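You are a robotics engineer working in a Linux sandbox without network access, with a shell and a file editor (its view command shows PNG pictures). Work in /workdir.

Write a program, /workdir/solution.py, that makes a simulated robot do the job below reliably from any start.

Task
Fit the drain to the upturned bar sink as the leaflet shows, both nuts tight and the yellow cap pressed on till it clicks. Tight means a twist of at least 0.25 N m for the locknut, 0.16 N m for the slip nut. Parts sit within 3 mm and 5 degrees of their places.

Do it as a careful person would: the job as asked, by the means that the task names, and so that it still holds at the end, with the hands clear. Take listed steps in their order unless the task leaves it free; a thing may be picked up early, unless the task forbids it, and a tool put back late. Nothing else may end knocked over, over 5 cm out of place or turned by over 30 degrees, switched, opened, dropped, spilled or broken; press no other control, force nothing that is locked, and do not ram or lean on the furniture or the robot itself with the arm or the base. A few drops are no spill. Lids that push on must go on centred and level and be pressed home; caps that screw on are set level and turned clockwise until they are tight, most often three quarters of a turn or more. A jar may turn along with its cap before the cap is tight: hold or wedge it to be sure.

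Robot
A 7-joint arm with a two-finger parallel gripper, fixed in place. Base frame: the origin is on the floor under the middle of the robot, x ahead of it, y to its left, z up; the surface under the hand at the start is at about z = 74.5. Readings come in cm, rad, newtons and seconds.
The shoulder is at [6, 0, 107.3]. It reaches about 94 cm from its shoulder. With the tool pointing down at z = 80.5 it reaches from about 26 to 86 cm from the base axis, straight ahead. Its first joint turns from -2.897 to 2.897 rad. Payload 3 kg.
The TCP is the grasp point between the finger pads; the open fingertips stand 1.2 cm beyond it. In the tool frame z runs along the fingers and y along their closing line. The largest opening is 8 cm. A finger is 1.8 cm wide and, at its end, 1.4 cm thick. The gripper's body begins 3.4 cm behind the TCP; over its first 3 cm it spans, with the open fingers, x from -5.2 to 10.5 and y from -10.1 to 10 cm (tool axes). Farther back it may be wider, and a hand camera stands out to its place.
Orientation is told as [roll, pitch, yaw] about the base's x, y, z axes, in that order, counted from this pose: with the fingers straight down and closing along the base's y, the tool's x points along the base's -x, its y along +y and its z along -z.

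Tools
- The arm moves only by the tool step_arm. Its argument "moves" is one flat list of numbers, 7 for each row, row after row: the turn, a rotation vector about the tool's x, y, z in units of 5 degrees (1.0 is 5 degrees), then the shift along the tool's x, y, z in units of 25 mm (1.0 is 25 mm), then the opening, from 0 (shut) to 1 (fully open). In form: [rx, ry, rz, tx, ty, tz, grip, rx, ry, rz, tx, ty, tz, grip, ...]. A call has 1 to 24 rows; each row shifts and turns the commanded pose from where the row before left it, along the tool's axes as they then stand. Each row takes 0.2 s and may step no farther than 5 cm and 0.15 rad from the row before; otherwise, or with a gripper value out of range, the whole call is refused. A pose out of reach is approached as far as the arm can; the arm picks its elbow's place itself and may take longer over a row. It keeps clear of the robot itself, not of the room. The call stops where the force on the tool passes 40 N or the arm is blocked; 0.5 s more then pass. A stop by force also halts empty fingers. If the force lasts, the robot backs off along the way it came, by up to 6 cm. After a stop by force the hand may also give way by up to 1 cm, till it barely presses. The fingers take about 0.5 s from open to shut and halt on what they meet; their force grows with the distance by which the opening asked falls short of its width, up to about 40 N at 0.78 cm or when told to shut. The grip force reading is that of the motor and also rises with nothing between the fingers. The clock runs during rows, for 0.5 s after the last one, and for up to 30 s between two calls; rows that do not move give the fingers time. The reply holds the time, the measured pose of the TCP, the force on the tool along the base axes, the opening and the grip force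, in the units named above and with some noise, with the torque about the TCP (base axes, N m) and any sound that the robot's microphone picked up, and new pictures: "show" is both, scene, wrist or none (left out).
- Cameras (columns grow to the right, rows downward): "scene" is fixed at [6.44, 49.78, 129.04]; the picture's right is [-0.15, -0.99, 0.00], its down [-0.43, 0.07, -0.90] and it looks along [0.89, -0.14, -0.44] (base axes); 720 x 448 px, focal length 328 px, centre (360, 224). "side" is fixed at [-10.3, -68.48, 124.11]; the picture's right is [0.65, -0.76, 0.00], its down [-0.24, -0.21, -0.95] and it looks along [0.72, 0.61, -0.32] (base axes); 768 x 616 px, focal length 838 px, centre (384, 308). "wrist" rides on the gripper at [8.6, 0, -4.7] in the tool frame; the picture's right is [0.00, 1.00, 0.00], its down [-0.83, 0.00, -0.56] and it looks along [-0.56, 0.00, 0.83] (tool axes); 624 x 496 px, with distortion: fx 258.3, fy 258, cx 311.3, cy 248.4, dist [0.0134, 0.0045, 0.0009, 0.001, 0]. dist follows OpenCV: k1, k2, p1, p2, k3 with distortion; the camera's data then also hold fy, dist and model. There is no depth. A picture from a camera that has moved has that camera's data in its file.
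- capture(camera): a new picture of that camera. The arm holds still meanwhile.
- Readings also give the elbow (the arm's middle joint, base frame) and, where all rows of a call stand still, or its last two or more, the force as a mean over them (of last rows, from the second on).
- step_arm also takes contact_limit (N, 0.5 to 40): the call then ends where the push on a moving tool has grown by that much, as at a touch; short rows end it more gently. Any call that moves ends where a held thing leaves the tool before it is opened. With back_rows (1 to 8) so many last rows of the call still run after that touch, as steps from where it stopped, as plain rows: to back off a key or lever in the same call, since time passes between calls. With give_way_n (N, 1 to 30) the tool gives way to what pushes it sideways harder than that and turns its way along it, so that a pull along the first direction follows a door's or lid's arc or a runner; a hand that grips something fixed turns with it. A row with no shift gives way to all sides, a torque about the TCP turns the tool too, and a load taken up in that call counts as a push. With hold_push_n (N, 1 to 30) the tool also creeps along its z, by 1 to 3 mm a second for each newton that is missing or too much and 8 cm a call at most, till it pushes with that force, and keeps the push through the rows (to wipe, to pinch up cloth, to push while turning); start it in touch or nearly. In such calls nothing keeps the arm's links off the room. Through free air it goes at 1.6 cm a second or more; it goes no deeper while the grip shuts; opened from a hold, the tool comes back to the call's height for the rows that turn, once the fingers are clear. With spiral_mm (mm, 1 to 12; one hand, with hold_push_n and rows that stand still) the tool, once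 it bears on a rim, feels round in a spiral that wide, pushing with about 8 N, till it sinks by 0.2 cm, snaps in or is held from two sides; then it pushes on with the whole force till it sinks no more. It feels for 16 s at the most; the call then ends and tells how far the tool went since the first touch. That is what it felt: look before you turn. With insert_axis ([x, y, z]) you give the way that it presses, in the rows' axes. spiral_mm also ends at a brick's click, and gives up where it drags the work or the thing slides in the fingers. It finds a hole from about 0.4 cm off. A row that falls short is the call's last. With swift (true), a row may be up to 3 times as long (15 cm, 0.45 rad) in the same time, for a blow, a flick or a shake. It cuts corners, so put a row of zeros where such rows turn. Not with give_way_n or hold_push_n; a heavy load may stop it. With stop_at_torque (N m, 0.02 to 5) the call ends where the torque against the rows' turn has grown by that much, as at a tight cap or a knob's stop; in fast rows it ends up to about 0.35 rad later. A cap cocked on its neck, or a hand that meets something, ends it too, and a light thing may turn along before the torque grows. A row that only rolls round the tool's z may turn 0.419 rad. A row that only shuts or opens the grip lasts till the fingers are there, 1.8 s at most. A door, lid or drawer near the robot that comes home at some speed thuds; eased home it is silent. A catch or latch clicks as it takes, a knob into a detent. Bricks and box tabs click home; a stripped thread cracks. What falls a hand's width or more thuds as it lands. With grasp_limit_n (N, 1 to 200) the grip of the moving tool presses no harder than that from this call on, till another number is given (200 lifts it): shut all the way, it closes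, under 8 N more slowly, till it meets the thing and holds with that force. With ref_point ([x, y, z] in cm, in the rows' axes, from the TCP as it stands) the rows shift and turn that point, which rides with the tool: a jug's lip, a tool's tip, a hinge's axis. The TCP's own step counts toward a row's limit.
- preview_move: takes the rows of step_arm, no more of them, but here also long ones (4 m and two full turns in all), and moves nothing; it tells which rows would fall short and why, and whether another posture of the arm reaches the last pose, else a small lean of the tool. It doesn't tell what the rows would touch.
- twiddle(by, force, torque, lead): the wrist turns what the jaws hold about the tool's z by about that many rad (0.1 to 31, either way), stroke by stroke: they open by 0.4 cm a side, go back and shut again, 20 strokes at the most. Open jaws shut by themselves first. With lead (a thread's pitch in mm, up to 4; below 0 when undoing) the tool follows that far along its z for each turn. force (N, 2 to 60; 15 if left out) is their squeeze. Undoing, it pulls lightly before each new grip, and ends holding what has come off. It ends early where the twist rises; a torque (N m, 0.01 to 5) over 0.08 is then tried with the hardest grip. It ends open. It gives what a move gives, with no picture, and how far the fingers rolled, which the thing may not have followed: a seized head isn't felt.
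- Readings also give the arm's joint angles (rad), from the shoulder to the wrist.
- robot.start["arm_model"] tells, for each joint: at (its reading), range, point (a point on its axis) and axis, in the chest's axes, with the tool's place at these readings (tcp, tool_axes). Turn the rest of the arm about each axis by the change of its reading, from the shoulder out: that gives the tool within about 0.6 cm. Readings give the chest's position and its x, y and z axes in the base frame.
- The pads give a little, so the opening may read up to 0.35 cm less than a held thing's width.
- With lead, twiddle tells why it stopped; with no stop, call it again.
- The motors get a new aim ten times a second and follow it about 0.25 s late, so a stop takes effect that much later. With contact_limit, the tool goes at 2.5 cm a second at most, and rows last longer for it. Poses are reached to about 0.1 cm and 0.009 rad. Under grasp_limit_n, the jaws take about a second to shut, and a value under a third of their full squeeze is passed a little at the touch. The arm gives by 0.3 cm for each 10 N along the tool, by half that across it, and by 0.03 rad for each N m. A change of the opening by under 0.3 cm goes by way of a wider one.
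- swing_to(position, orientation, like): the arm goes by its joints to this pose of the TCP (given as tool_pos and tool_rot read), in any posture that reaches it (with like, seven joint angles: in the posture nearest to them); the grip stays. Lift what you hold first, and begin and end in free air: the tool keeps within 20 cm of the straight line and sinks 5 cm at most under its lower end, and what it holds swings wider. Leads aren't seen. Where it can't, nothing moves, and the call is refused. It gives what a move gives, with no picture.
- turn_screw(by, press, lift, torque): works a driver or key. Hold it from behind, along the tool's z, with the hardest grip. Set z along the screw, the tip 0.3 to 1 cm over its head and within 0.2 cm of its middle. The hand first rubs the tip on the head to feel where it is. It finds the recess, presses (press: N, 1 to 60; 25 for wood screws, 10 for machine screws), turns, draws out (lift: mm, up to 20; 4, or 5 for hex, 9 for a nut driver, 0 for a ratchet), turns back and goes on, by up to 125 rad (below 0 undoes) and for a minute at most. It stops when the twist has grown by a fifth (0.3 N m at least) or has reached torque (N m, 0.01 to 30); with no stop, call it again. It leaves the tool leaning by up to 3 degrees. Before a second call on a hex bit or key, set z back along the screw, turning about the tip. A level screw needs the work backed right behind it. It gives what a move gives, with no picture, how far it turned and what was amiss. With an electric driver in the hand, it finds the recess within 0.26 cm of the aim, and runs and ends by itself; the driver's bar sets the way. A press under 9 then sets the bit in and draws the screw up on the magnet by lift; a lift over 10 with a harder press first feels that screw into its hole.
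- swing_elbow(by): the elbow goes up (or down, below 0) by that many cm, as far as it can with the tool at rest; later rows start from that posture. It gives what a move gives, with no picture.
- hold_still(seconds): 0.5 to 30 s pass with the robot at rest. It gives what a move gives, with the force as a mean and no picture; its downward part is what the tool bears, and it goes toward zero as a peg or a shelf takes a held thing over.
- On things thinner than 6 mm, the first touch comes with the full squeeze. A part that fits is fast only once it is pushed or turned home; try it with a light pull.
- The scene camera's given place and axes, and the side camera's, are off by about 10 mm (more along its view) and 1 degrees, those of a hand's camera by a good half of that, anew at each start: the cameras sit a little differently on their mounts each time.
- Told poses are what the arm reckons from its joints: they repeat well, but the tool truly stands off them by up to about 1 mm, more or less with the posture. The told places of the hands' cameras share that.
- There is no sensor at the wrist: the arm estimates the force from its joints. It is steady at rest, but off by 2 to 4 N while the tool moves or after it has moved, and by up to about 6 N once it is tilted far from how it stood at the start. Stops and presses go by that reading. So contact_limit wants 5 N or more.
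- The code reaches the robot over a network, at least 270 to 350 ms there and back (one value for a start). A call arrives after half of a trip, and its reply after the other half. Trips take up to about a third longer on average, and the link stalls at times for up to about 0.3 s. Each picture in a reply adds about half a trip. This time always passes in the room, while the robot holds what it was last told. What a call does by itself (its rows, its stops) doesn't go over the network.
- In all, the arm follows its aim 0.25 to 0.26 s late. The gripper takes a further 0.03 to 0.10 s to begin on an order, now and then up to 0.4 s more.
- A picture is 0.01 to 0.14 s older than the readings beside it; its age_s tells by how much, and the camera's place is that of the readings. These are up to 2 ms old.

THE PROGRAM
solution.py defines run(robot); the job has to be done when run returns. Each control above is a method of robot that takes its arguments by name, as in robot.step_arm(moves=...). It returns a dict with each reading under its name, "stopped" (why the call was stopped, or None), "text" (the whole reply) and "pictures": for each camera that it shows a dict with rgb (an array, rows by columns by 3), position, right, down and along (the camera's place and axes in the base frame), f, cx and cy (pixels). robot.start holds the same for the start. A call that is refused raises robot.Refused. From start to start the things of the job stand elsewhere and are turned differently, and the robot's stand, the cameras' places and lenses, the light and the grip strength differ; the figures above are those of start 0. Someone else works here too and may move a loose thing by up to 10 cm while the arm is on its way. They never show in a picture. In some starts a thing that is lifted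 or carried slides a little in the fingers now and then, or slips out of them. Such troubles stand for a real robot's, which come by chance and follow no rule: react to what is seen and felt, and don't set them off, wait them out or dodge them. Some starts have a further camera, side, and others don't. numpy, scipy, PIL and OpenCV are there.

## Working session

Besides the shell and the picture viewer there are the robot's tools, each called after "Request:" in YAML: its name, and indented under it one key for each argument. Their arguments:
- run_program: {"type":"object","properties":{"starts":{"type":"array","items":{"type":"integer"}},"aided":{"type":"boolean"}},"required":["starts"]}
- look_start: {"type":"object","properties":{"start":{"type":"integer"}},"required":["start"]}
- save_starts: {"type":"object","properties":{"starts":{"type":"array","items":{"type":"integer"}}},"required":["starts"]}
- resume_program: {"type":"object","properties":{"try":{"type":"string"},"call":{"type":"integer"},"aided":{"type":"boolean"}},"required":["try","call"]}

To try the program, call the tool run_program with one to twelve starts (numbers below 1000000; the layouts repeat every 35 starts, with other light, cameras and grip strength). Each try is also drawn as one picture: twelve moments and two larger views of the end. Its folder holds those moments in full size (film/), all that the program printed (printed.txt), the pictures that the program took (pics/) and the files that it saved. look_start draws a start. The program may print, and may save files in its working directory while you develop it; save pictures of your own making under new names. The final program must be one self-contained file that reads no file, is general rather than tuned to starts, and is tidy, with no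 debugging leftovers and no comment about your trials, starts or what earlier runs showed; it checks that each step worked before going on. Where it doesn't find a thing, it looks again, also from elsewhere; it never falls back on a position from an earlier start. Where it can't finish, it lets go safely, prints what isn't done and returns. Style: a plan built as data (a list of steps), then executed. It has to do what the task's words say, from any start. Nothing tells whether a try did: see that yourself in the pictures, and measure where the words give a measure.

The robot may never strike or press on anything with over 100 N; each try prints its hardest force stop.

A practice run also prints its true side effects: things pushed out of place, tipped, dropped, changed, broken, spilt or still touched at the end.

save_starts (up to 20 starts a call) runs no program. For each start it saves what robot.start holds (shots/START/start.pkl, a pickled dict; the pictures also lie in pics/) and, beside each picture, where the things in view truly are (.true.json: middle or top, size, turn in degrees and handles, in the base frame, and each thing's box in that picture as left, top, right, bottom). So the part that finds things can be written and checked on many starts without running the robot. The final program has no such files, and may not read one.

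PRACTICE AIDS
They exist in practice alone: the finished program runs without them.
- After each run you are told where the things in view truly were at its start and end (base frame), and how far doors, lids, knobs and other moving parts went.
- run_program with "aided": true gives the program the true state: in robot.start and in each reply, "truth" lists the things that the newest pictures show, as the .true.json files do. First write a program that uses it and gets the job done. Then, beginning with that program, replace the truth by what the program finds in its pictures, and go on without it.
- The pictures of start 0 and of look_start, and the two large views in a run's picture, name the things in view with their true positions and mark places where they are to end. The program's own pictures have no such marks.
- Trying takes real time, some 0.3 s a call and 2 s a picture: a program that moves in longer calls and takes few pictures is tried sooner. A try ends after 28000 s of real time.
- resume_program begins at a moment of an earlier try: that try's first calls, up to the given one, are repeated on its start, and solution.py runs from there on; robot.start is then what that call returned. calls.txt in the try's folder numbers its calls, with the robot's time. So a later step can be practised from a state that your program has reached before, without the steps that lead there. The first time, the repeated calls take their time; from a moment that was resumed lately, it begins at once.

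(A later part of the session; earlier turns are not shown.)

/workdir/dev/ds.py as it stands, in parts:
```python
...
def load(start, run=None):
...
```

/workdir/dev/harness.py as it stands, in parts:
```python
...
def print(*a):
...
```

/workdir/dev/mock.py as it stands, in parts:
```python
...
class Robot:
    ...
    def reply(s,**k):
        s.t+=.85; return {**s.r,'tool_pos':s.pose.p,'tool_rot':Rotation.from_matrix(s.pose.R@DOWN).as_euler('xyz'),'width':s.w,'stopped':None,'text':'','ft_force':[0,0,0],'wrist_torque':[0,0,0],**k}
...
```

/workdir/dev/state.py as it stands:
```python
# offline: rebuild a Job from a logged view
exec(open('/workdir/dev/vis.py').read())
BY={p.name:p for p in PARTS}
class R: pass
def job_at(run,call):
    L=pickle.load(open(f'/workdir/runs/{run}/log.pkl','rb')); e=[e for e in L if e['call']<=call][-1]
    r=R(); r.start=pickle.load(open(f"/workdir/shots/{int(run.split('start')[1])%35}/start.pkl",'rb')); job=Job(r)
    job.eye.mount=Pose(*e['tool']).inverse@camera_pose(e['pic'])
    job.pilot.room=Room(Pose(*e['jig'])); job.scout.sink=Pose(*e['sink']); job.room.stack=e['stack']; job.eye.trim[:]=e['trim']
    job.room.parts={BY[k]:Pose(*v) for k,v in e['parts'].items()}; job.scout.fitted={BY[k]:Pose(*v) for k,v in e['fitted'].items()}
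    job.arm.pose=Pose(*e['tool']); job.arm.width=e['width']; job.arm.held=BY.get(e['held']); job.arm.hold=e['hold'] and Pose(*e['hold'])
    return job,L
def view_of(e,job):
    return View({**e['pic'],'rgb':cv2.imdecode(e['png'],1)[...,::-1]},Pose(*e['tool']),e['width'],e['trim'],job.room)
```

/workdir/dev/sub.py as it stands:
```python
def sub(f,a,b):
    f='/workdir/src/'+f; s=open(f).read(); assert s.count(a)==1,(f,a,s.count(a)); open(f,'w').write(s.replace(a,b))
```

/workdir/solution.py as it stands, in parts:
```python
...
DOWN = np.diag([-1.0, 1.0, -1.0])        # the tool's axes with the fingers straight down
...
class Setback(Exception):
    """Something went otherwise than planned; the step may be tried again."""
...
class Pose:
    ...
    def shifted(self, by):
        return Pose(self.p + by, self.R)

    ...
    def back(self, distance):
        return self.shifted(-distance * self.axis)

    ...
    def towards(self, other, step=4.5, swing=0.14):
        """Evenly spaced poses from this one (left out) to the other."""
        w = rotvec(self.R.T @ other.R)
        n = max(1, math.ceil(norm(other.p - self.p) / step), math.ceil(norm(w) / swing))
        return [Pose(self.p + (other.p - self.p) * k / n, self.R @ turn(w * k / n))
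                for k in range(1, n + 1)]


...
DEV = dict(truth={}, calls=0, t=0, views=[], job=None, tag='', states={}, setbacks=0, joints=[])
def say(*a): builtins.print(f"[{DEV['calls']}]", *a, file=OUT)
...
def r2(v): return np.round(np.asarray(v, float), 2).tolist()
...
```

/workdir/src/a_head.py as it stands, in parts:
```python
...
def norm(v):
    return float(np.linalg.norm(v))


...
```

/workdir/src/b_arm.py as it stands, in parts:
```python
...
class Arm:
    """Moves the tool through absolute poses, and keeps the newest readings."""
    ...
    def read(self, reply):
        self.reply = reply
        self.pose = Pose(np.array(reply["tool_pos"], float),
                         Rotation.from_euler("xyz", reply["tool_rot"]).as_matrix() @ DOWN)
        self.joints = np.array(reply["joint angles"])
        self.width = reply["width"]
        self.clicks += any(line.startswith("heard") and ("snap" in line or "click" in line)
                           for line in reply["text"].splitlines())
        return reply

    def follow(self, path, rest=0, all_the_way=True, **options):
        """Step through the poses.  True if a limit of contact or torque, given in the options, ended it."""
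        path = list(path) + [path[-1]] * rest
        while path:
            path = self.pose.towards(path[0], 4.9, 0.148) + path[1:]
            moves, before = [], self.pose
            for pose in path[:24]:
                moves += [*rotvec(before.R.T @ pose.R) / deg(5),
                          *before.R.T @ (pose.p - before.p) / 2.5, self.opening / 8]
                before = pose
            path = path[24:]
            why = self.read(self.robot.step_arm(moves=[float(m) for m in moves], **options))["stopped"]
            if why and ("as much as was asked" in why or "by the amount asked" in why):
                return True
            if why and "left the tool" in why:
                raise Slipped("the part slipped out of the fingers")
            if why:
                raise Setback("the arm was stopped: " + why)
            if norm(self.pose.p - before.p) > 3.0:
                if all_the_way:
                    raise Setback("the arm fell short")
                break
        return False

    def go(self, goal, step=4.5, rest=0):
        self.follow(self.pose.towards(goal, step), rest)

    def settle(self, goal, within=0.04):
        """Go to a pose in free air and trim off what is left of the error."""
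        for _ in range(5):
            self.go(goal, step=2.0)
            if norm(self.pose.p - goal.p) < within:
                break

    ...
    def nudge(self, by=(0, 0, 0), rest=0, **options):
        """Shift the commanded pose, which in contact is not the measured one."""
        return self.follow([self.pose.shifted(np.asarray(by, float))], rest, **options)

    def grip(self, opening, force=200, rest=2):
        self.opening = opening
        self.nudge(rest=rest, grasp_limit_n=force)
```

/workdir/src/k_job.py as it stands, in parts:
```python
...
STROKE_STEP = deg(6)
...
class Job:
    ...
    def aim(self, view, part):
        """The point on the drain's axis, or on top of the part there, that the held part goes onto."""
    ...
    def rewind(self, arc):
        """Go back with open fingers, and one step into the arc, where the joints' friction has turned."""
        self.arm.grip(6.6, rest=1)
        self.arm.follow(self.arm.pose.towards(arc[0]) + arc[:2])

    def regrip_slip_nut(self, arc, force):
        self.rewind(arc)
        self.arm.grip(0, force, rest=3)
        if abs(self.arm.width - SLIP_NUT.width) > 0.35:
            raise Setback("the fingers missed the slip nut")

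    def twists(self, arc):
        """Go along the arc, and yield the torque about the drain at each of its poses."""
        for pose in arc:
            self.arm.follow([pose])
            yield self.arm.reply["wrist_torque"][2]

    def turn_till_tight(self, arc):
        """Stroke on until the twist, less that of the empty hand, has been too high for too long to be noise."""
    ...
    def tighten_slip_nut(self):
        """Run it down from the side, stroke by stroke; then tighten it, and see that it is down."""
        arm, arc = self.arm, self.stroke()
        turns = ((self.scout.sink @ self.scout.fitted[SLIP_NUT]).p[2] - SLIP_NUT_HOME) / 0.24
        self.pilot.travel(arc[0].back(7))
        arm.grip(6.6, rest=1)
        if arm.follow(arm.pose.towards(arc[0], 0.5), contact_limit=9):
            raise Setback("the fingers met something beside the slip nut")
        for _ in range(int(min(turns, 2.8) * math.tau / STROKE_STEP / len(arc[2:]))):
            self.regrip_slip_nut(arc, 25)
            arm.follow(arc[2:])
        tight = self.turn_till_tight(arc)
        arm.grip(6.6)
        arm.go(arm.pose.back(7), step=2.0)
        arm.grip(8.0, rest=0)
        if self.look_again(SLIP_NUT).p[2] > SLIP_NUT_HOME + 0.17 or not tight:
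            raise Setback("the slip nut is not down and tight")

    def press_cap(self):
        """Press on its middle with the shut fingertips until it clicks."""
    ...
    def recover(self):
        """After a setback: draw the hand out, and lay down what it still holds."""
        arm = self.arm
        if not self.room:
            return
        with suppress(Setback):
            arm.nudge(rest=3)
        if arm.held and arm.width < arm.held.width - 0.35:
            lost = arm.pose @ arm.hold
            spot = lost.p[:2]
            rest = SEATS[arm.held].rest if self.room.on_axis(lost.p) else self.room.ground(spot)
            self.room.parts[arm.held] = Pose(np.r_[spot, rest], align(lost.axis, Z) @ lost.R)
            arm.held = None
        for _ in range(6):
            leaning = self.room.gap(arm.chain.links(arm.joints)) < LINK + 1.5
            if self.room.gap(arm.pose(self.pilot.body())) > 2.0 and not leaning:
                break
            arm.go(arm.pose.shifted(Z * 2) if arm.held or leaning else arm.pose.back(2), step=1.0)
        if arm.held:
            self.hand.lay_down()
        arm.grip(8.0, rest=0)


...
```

```bash
cd /workdir; for f in runs/032_start4 runs/033_start41 runs/033_start47 runs/035_start75 runs/040_start50 runs/041_start68; do echo == $f; grep -B3 -A8 "left the tool" $f/out.txt | grep -v "^--" | grep -E "left the tool|inspect|cands|take " | cut -c1-190; done
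```

```text
== runs/032_start4
[160]   . step_ [73.42, 12.26, 91.88] F [0.6, -1.2, 0.8] Tz 0.12 w 1.58 stopped in row 8: the held thing left the tool; the commanded pose is now the measured one
[164] inspect locknut q 0.23 NONE [73.42, 11.68, 86.11] tilt 6.9 ERR [-3.18, -11.62, 9.91] truetilt 0
[168] cands locknut | 0.82/220 [76.58, 23.33, 76.12] tilt 2.3 ERR [-0.02, 0.03, -0.08] truetilt 0
[172] inspect locknut q 0.82 [76.55, 23.33, 76.21] tilt 0.0 ERR [-0.05, 0.03, 0.01] truetilt 0
[172] take locknut [76.55, 23.33, 77.06] slant 0 shallow False open 7.9 tooltilt 0
[230] take flanged washer [74.7, -20.25, 77.2] slant 0 shallow False open 4.9 tooltilt 0
[237]   . step_ [74.65, -20.21, 77.2] F [0.8, -1.0, 0.3] Tz 0.14 w 2.76 stopped in row 3: the held thing left the tool; the commanded pose is now the measured one
[245] inspect flanged washer q 0.83 [74.71, -20.23, 76.27] tilt 0.0 ERR [0.01, -0.03, -0.03] truetilt 0
[245] take flanged washer [74.71, -20.23, 77.2] slant 0 shallow False open 4.9 tooltilt 0
[259]   . step_ [74.38, -15.28, 89.62] F [0.3, -0.1, 0.6] Tz 0.08 w 2.01 heard: thud stopped in row 6: the held thing left the tool; the commanded pose is now the measured one
[263] inspect flanged washer q 0.12 NONE [73.17, -17.99, 76.31] tilt 174.2 ERR [0.47, 1.11, 0.01] truetilt 0
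[267] cands flanged washer | 0.84/128 [72.79, -19.16, 75.53] tilt 170.8 ERR [0.09, -0.06, -0.77] truetilt 0 | 0.81/128 [72.7, -19.16, 75.53] tilt 175.1 ERR [0.0, -0.06, -0.77] truetilt 0
[272] cands tailpiece | 0.47/11 [62.89, -27.97, 77.59] tilt 88.6 ERR [-5.41, 2.33, -1.11] truetilt 0 | 0.54/7 [68.37, -29.13, 79.89] tilt 179.4 ERR [0.07, 1.17, 1.19] truetilt 0
[272] inspect flanged washer q 0.34 [72.69, -19.12, 76.29] tilt 0.0 ERR [-0.01, -0.02, -0.01] truetilt 0
[272] take flanged washer [72.69, -19.12, 77.21] slant 0 shallow False open 4.9 tooltilt 0
== runs/033_start41
[143]   . step_ [26.77, 44.15, 79.88] F [-1.3, 0.6, 0.5] Tz -0.08 w 0.18 stopped in row 1: the held thing left the tool; the commanded pose is now the measured one
[149] inspect locknut q 0.81 [26.84, 44.14, 74.99] tilt 0.0 ERR [-0.06, 0.04, -0.01] truetilt 0
[149] take locknut [26.84, 44.14, 75.84] slant 0 shallow False open 7.9 tooltilt 0
== runs/033_start47
[47]   . step_ [58.46, 16.56, 77.78] F [0.8, 0.9, 0.6] Tz 0.13 w 0.47 stopped in row 2: the held thing left the tool; the commanded pose is now the measured one
[61] inspect rubber gasket q 0.11 NONE [59.88, 18.59, 74.9] tilt 13.7 ERR [2.88, 4.29, -1.5] truetilt 11
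[65] cands rubber gasket | 0.95/305 [56.94, 14.34, 76.34] tilt 11.1 ERR [-0.06, 0.04, -0.06] truetilt 11
[69] inspect rubber gasket q 0.85 [56.94, 14.35, 76.34] tilt 10.9 ERR [-0.06, 0.05, -0.06] truetilt 11
== runs/035_start75
[69]   . step_ [64.36, 30.74, 78.15] F [-0.4, -0.2, -0.3] Tz 0.01 w 0.3 stopped in row 4: the held thing left the tool; the commanded pose is now the measured one
[82] inspect rubber gasket q 0.07 NONE [64.79, 31.9, 75.34] tilt 0.5 ERR [1.19, 4.2, -1.26] truetilt 15
[86] cands rubber gasket | 0.88/264 [63.63, 27.65, 76.51] tilt 15.6 ERR [0.03, -0.05, -0.09] truetilt 15
[90] inspect rubber gasket q 0.81 [63.62, 27.64, 76.48] tilt 14.8 ERR [0.02, -0.06, -0.12] truetilt 15
== runs/040_start50
[150]   . step_ [67.03, -7.05, 95.19] F [0.6, 0.4, -0.6] Tz -0.08 w 3.1 stopped in row 1: the held thing left the tool; the commanded pose is now the measured one
[156] inspect locknut q 0.83 [66.93, -7.08, 88.37] tilt 0.4 ERR [-0.07, -0.08, -0.03] truetilt 0
== runs/041_start68
[144]   . step_ [26.31, 73.97, 81.05] F [-0.7, -0.8, -3.3] Tz 0.13 w 2.89 stopped in row 3: the held thing left the tool; the commanded pose is now the measured one
[150] inspect locknut q 0.81 [26.31, 73.9, 76.19] tilt 0.0 ERR [-0.09, -0.0, -0.01] truetilt 0
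[150] take locknut [26.31, 73.9, 77.04] slant 0 shallow False open 7.9 tooltilt 0
[307]   . step_ [58.28, 39.17, 100.36] F [-1.1, -0.7, -1.0] Tz -0.07 w 1.37 heard: thud stopped in row 9: the held thing left the tool; the commanded pose is now the measured one
[315] inspect tailpiece q 0.33 NONE [59.35, 37.81, 79.59] tilt 64.6 ERR [-2.25, 5.61, -0.31] truetilt 0
[319] cands tailpiece | 0.69/93 [61.51, 32.23, 79.82] tilt 0.3 ERR [-0.09, 0.03, -0.08] truetilt 0
[323] inspect tailpiece q 0.69 [61.5, 32.23, 79.94] tilt 0.0 ERR [-0.1, 0.03, 0.04] truetilt 0
[323] take tailpiece [61.5, 32.23, 82.49] slant 0 shallow False open 5.3 tooltilt 0
```

```bash
cd /workdir; python3 - <<'E'
import glob,re,numpy as np, collections
rows=collections.defaultdict(list)
for f in sorted(glob.glob('runs/03[2-9]_start*/out.txt')+glob.glob('runs/04*_start*/out.txt')):
    for l in open(f):
        m=re.match(r'\[(\d+)\] inspect (.+?) q ([\d.]+) (NONE )?\[(.*?)\] tilt ([\d.]+) ERR \[(.*?)\] truetilt (\d+)',l)
        if m:
            err=np.linalg.norm(eval('['+m.group(7)+']')); p=eval('['+m.group(5)+']')
            rows[m.group(2)].append((float(m.group(3)),bool(m.group(4)),err,p[2],float(m.group(6)),int(m.group(8)),f.split('/')[1],m.group(1)))
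for k,v in rows.items():
    for name,sel in (('off drain',lambda r:r[3]<85),('on drain',lambda r:r[3]>=85)):
        t=sorted(r[0] for r in v if sel(r) and r[2]<0.7 and not r[1]); tn=[r for r in v if sel(r) and r[2]<0.7 and r[1]]
        fa=sorted(r[0] for r in v if sel(r) and r[2]>=0.7 and not r[1])
        print(k,name,'true n',len(t),'lowest',t[:6],'| true but NONE',[(r[0],r[6]) for r in tn],'| false accepted',fa)
E
```

```text
rubber gasket off drain true n 93 lowest [0.31, 0.68, 0.69, 0.7, 0.71, 0.72] | true but NONE [] | false accepted []
rubber gasket on drain true n 93 lowest [0.66, 0.71, 0.73, 0.74, 0.74, 0.74] | true but NONE [] | false accepted []
friction ring off drain true n 46 lowest [0.79, 0.8, 0.82, 0.83, 0.84, 0.84] | true but NONE [] | false accepted []
friction ring on drain true n 43 lowest [0.65, 0.69, 0.7, 0.7, 0.71, 0.72] | true but NONE [] | false accepted []
locknut off drain true n 49 lowest [0.75, 0.76, 0.76, 0.76, 0.76, 0.77] | true but NONE [] | false accepted []
locknut on drain true n 86 lowest [0.72, 0.72, 0.72, 0.72, 0.73, 0.73] | true but NONE [] | false accepted []
flanged washer off drain true n 61 lowest [0.0, 0.34, 0.44, 0.7, 0.73, 0.74] | true but NONE [] | false accepted []
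flanged washer on drain true n 49 lowest [0.63, 0.64, 0.64, 0.66, 0.67, 0.67] | true but NONE [] | false accepted []
tailpiece off drain true n 54 lowest [0.25, 0.6, 0.61, 0.62, 0.62, 0.63] | true but NONE [] | false accepted []
tailpiece on drain true n 42 lowest [0.6, 0.65, 0.65, 0.65, 0.65, 0.65] | true but NONE [] | false accepted [0.41, 0.44, 0.46, 0.46, 0.47, 0.49, 0.53]
slip nut off drain true n 70 lowest [0.7, 0.74, 0.74, 0.75, 0.78, 0.78] | true but NONE [] | false accepted []
slip nut on drain true n 82 lowest [0.65, 0.65, 0.66, 0.67, 0.67, 0.67] | true but NONE [(0.57, '032_start1')] | false accepted [0.56, 0.58, 0.64, 0.67, 0.8]
yellow cap off drain true n 55 lowest [0.71, 0.81, 0.85, 0.86, 0.86, 0.86] | true but NONE [] | false accepted []
yellow cap on drain true n 62 lowest [0.73, 0.75, 0.8, 0.81, 0.83, 0.83] | true but NONE [(0.26, '032_start12'), (0.23, '032_start12'), (0.89, '032_start31'), (0.42, '032_start4'), (0.26, '032_start5'), (0.27, '032_start9')] | false accepted []
```

```bash
cd /workdir; python3 - <<'E'
import glob,re,numpy as np
for f in sorted(glob.glob('runs/03[2-9]_start*/out.txt')+glob.glob('runs/04*_start*/out.txt')):
    for l in open(f):
        m=re.match(r'\[(\d+)\] inspect (slip nut) q ([\d.]+) (NONE )?\[(.*?)\] tilt ([\d.]+) ERR \[(.*?)\] truetilt (\d+)',l)
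        if m and not m.group(4) and np.linalg.norm(eval('['+m.group(7)+']'))>0.3: print(f,l.strip())
E
python3 - <<'E'
import pickle
s=pickle.load(open('/workdir/runs/041_start68/states.pkl','rb')); print(list(s)); print(s[367]['start']['arm_model']['range'])
s=pickle.load(open('/workdir/runs/041_start61/states.pkl','rb')); print({k:v['done'] for k,v in s.items()})
E
cat dev/x3.py | head -30; cat dev/mk; sed -n 1,200p dev/mock.py
```

```text
runs/032_start1/out.txt [483] inspect slip nut q 0.64 [47.26, 46.1, 85.98] tilt 87.1 ERR [-5.04, -3.2, -3.92] truetilt 0
runs/032_start1/out.txt [555] inspect slip nut q 0.67 [47.25, 46.27, 85.2] tilt 93.8 ERR [-5.05, -3.03, -4.7] truetilt 0
runs/032_start1/out.txt [569] inspect slip nut q 0.58 [47.75, 46.03, 87.54] tilt 100.1 ERR [-4.55, -3.27, -2.36] truetilt 0
runs/032_start1/out.txt [581] inspect slip nut q 0.80 [47.49, 45.93, 85.37] tilt 90.4 ERR [-4.81, -3.37, -4.53] truetilt 0
runs/032_start1/out.txt [595] inspect slip nut q 0.56 [47.28, 46.13, 85.95] tilt 100.0 ERR [-5.02, -3.17, -3.95] truetilt 0
[16, 28, 80, 97, 128, 176, 195, 290, 343, 367]
[[-2.86234, 2.86234], [-1.72788, 1.72788], [-2.86234, 2.86234], [0.10472, 3.03687], [-2.86234, 2.86234], [-0.57596, 3.12414], [-3.64774, 2.07694]]
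{16: 'find the sink', 28: 'have the cap within reach', 80: 'put the rubber gasket on', 99: 'have the gasket lie flat', 124: 'have the friction ring lie flat', 155: 'put the locknut on', 175: 'tighten the locknut', 222: 'put the flanged washer on', 252: 'stand the tailpiece on', 283: 'put the slip nut on', 442: 'tighten the slip nut', 470: 'put the cap on', 483: 'press the cap till it clicks', 485: 'take the hand clear'}
RESUME = ('035_start74', 283)
#!/bin/bash
# dev/mk args...: run the mock on two cores
cd /workdir; export OMP_NUM_THREADS=1 OPENBLAS_NUM_THREADS=1
printf '%s\n' "$@" | timeout 570 xargs -P2 -n3 python3 dev/mock.py > /tmp/mock.txt; sort -n /tmp/mock.txt | cut -c1-${W:-330}
# kinematic mock of the robot: tests the planning only.  usage: mock.py layout[:seed] ...
exec(open('/workdir/dev/state.py').read())
import builtins, traceback, os
TR=pickle.load(open('/workdir/dev/truths.pkl','rb'))
M={}
def print(*a,**k):
    if not str(a[0]).startswith('Done'): M['log'].append('['+' '.join(map(str,a))[:75]+']') if str(a[0])[:3] not in ('Not','Giv') else M['log'].append('FAIL')
TRIES=2
class FakeView:
    def __init__(s,tool,eye): s.tool=tool; s.eye=tool@eye.mount; s.screen=None
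    def blank(s,p): pass
Eye.shoot=lambda s:(M.update(pics=M['pics']+1),FakeView(s.arm.pose,s))[1]
def fit(views,part,guess,*a):
    if M['job'].arm.held is part or part not in M['true']: return Fit(guess,.9,100)
    t=M['true'][part]; return Fit(guess,.9 if norm(t(part.middle)-guess(part.middle))<1.5 else .1,100)
def fit_widely(views,part,guesses):
    t=M['true'][part]; return Fit(t if min(norm(t(part.middle)-g(part.middle)) for g in guesses)<1.5 else guesses[0],.9,100)
grounded=lambda v,r,p,f:f
def candidates(views,room,part,spots):
    t=M['true'][part]; return [Fit(t,.9,100)] if np.linalg.norm(spots-t(part.middle)[:2],axis=1).min()<1 else []
def find_sink(s): s.settle_on(M['sink']); s.room.leaflet=M['leaflet']
Scout.find_sink=find_sink; Scout.sink_in=lambda s,v:s.sink
def rest(room,part,xy,att):
    spots=np.array([xy,[xy[0]+60,xy[1]]]); p,R=resting_poses(room,part,spots,att); return Pose(p[0],R[0])
_let=Hand.let_go
def let_go(h,**k):
    part=h.arm.held; p=h.arm.pose@h.arm.hold
    if h.room.on_axis(p.p): p=Pose(p.at_height(SEATS[part].rest).p,align(p.axis,Z)@p.R)
    elif part is GASKET:
        c=h.room.jig([*PEGS[0],0]); d=(p.p-c)*[1,1,0]
        p=Pose(p.at_height(76.25).p,turn(np.cross(Z,unit(d))*deg(11))@align(p.axis,Z)@p.R) if norm(d)<5 else rest(h.room,part,p.p[:2],np.eye(3))
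    else:
        tilt=math.degrees(angle(p.axis,Z)); M['log'].append('laid %s t%.0f'%(h.room.jig.inverse(p.p)[:2].round(),tilt))
        lim=math.degrees(math.atan2(part.radius,part.height/2))
        up=Z if tilt<lim else -Z if tilt>180-lim else unit(p.axis*[1,1,0])
        p=rest(h.room,part,p(part.middle)[:2],align(p.axis,up)@p.R)
    M['true'][part]=p; _let(h,**k)
    if part is GASKET and os.environ.get('V'): M['log'].append('g%s t%.0f'%(h.room.jig.inverse(p.p).round(1),math.degrees(angle(p.axis,Z))))
Hand.let_go=let_go
_take=Hand.take
def take(h,part,g):
    M['taking']=part; M['log'].append(part.name.split()[0 if part in(SLIP_NUT,FRICTION_RING) else -1][:4]+(f'/{g.slant:.0f}' if g.slant else '')+('s' if g.shallow else '')+('n' if g.opening-part.width<.75 else '')); _take(h,part,g)
Hand.take=take
_slide=Hand.slide
def slide(h,part,way):
    _slide(h,part,way); p=way.end; M['log'].append('slide %s'%(h.room.jig.inverse(p.p)[:2].round())); M['true'][part]=rest(h.room,part,p(part.middle)[:2],align(p.axis,Z)@p.R if p.axis[2]>.5 else p.R)
Hand.slide=slide
class Robot:
    class Refused(Exception): pass
    def __init__(s,start): s.start=start; s.r=dict(start); s.pose=None; s.t=0
    def reply(s,**k):
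        s.t+=.85; return {**s.r,'tool_pos':s.pose.p,'tool_rot':Rotation.from_matrix(s.pose.R@DOWN).as_euler('xyz'),'width':s.w,'stopped':None,'text':'','ft_force':[0,0,0],'wrist_torque':[0,0,0],**k}
    def step_arm(s,moves,**k):
        job=M['job']; s.pose=s.pose or job.arm.pose; rows=np.array(moves).reshape(-1,7); s.t+=.2*len(rows)
        for n,r in enumerate(rows):
            s.pose=s.pose@Pose(r[3:6]*2.5,turn(r[:3]*deg(5)))
            if np.abs(r[:6]).max()>.5 and n%2==0:
                q=job.arm.chain.solve(s.pose,0)
                if q is None: M['noik']+=1
        s.w=max(rows[-1,6]*8,0 if not M.get('taking') else M['taking'].width if rows[-1,6]<.06 else 0)
        if SLIP_NUT in job.scout.fitted and M['taking'] is SLIP_NUT and s.w<5: M['true'][SLIP_NUT]=M['true'][SLIP_NUT].at_height(SLIP_NUT_HOME); return s.reply(wrist_torque=[0,0,.4])
        return s.reply(text='heard: snap' if M.get('taking') is CAP and CAP in job.scout.fitted else '')
    def twiddle(s,**k): M['true'][LOCKNUT]=M['true'][LOCKNUT].at_height(LOCKNUT_HOME); return s.reply(text='rose to the torque')
_init=Job.__init__
def init(j,r): _init(j,r); M['job']=j
Job.__init__=init
def setup(i,seed):
    T=TR[i]; g=T['rubber gasket']; Rj=turn(Z*deg(g['yaw']+90)); jig=Pose((np.array(g['centre'])-Rj@[-7.5,19,0])*[1,1,0],Rj); room=Room(jig); true={}
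    t=T.get('drain leaflet'); room.leaflet=(Pose(np.array(t['centre']),turn(Z*deg(t['yaw']+90)))@Pose(np.array([-26.85,-31,0]))).at_height(0) if t else jig
    rnd=np.random.default_rng(seed*100+i)
    for part in PARTS:
        t=T[NAMES[part]]; att=turn(Z*deg(t['yaw']))
        if t['tilt']>60: att=turn(Z*rnd.uniform(0,6.28))@turn(X*math.pi/2)
        true[part]=rest(room,part,t['centre'][:2],att) if not part.thin else Pose(np.array(t['centre'])-part.middle)
        if 3<t['tilt']<60:
            opts=[turn(Rj@[math.cos(w),math.sin(w),0]*deg(t['tilt']))@att for w in np.radians(np.arange(0,360,15))]
            att=min(opts,key=lambda a:lowered(room,part,np.array([t['centre'][:2]]),a)[0]); true[part]=Pose(np.array(t['centre'])-att@part.middle,att)
    note=''
    if seed:
        part=PARTS[rnd.integers(7)]; fallen=seed>=10
        for _ in range(200):
            xy=true[part](part.middle)[:2]+turn(Z*rnd.uniform(0,6.28))[:2,0]*rnd.uniform(5,10)
            if fallen: xy=jig([rnd.uniform(-20,18),rnd.uniform(-34,34),0])[:2]
            opts=attitudes(part,True) if fallen else []
            att=(opts[0] if rnd.uniform()<.5 else opts[rnd.integers(len(opts))]) if opts else turn(Z*rnd.uniform(0,6.28))
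            p=rest(room,part,xy,att); room.parts={k:v for k,v in true.items() if k is not part}
            if (fallen or p.p[2]<78) and min(b.distance(p(part.hull)).min() for b in room.obstacles())>.3 and norm(xy-[6,0])<82 and angle(p.axis,att[:,2])<deg(30): break
        true[part]=p; note=f'<{part.name} {jig.inverse(p(part.middle)).round()} t{math.degrees(angle(p.axis,Z)):.0f}>'
    M.clear(); M.update(log=[note],true=true,sink=jig.at_height(SINK),pics=0,noik=0,leaflet=room.leaflet)
if __name__=='__main__':
  for a in sys.argv[1:]:
    i,seed=map(int,(a+':0').split(':')[:2]); setup(i,seed); t0=time.process_time()
    r=Robot(pickle.load(open(f'/workdir/shots/{i}/start.pkl','rb')))
    try: run(r)
    except Exception: M['log'].append(traceback.format_exc())
    log=[x for k,x in enumerate(M['log']) if k==0 or x!=M['log'][k-1]]
    builtins.print(a,' '.join(log).replace('gasks gask fric lock wash tail slip cap','.')[:700],f"| {r.t:.0f}s pics {M['pics']} noik {M['noik']} cpu {time.process_time()-t0:.0f}",flush=True)
```

```bash
cd /workdir; cp -r src /tmp/src_041; cd dev; python3 - <<'E'
from sub import sub
sub('b_arm.py','''                         Rotation.from_euler("xyz", reply["tool_rot"]).as_matrix() @ DOWN)
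''','''                         Rotation.from_euler("xyz", reply["tool_rot"]).as_matrix() @ DOWN)
        self.aim = self.pose             # the commanded pose, which in touch is not the measured one
''')
sub('b_arm.py','''    def follow(self, path, rest=0, all_the_way=True, **options):''','''    def follow(self, path, rest=0, all_the_way=True, in_touch=False, **options):''')
sub('b_arm.py','''            path = self.pose.towards(path[0], 4.9, 0.148) + path[1:]
            moves, before = [], self.pose
''','''            moves, before = [], self.aim if in_touch else self.pose
            path = before.towards(path[0], 4.9, 0.148) + path[1:]
''')
sub('b_arm.py','''                    raise Setback("the arm fell short")
                break
        return False
''','''                    raise Setback("the arm fell short")
                break
            self.aim = before
        return False
''')
sub('b_arm.py','''        """Shift the commanded pose, which in contact is not the measured one."""
        return self.follow([self.pose.shifted(np.asarray(by, float))], rest, **options)
''','''        return self.follow([self.aim.shifted(np.asarray(by, float))], rest, in_touch=True, **options)
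''')
sub('k_job.py','''        self.arm.grip(6.6, rest=1)
        self.arm.follow(self.arm.pose.towards(arc[0]) + arc[:2])
''','''        arm = self.arm
        arm.grip(6.6, rest=1)
        if arm.joints[5] < 0.6:          # a sagging elbow leaves the wrist too straight to follow the arc
            arm.follow([arc[0]], in_touch=True)
            arm.read(arm.robot.swing_elbow(by=15))
            arm.settle(arc[0])
        arm.follow(arm.aim.towards(arc[0]) + arc[:2], in_touch=True)
''')
sub('k_job.py','''            self.arm.follow([pose])
''','''            self.arm.follow([pose], in_touch=True)
''')
sub('k_job.py','''        if arm.follow(arm.pose.towards(arc[0], 0.5), contact_limit=9):
            raise Setback("the fingers met something beside the slip nut")
        for _ in range(int(min(turns, 2.8) * math.tau / STROKE_STEP / len(arc[2:]))):
            self.regrip_slip_nut(arc, 25)
            arm.follow(arc[2:])
        tight = self.turn_till_tight(arc)
        arm.grip(6.6)
        arm.go(arm.pose.back(7), step=2.0)
        arm.grip(8.0, rest=0)
''','''        try:
            if arm.follow(arm.pose.towards(arc[0], 0.5), contact_limit=9):
                raise Setback("the fingers met something beside the slip nut")
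            arm.settle(arc[0])
            for _ in range(int(min(turns, 2.8) * math.tau / STROKE_STEP / len(arc[2:]))):
                self.regrip_slip_nut(arc, 25)
                arm.follow(arc[2:], in_touch=True)
            tight = self.turn_till_tight(arc)
        finally:
            arm.grip(6.6)
            arm.go(arm.pose.back(7), step=2.0)
        arm.grip(8.0, rest=0)
''')
E
cat > x4.py <<'E'
RESUME = ('041_start68', 367)
_rd = Arm.read
def rd(arm, reply):
    r = _rd(arm, reply)
    if DEV['job']: say('   ', r2(arm.joints), reply['tool_pos'], reply['tool_rot'], 'F', reply['ft_force'], 'elbow', reply['elbow'])
    return r
Arm.read = rd
E
cd ..; dev/build dev/x4.py; python3 -c "import ast;ast.parse(open('solution.py').read())"; dev/mk 0 8 33
```

```text
1994 solution.py
0  . | 567s pics 59 noik 0 cpu 13
8  slide [  9. -18.] tail/36 laid [-10. -26.] t0 slip/48 laid [-18. -18.] t12 cap/-12 laid [ -4. -18.] t0 . | 739s pics 75 noik 0 cpu 50
33  gasks gask fric lock wash tail/12 laid [ -2. -22.] t0 tail slip cap | 581s pics 63 noik 0 cpu 15
```

Request:
resume_program:
  try: "runs/041_start68"
  call: 367
  aided: true

```text
start 68: the program ran to its end; ended at 1216 s after 198 calls; force stops 0; side effects: none; picture: runs/042_start68/film.png
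truly, at the start (base frame, cm): rubber gasket middle [30.1, 61.2, 76.6], turned -45.0 degrees; friction ring middle [36.8, 67.9, 76.6], turned -45.0 degrees; flanged washer middle [64.3, 36.7, 76.3], turned -33.0 degrees; tailpiece middle [72.1, 46.3, 79.9], turned 102.0 degrees; locknut middle [26.4, 73.9, 76.2], turned -130.0 degrees; slip nut middle [72.8, 30.7, 76.1], turned 86.0 degrees; test cap middle [69.6, 23.2, 75.3], turned -57.0 degrees
truly, at the end (base frame, cm): rubber gasket middle [48.8, 53.1, 86.6], turned -43.0 degrees; friction ring middle [48.7, 52.9, 86.9], turned -51.0 degrees; flanged washer middle [48.8, 53.0, 90.5], turned -45.0 degrees; tailpiece middle [48.8, 53.0, 94.4], turned 91.0 degrees; locknut middle [48.8, 53.0, 87.5], turned -146.0 degrees; slip nut middle [48.8, 53.0, 89.9], turned 89.0 degrees; test cap middle [48.8, 53.0, 98.3], turned -60.0 degrees; bar sink middle [48.8, 53.0, 82.9], turned -48.0 degrees
```

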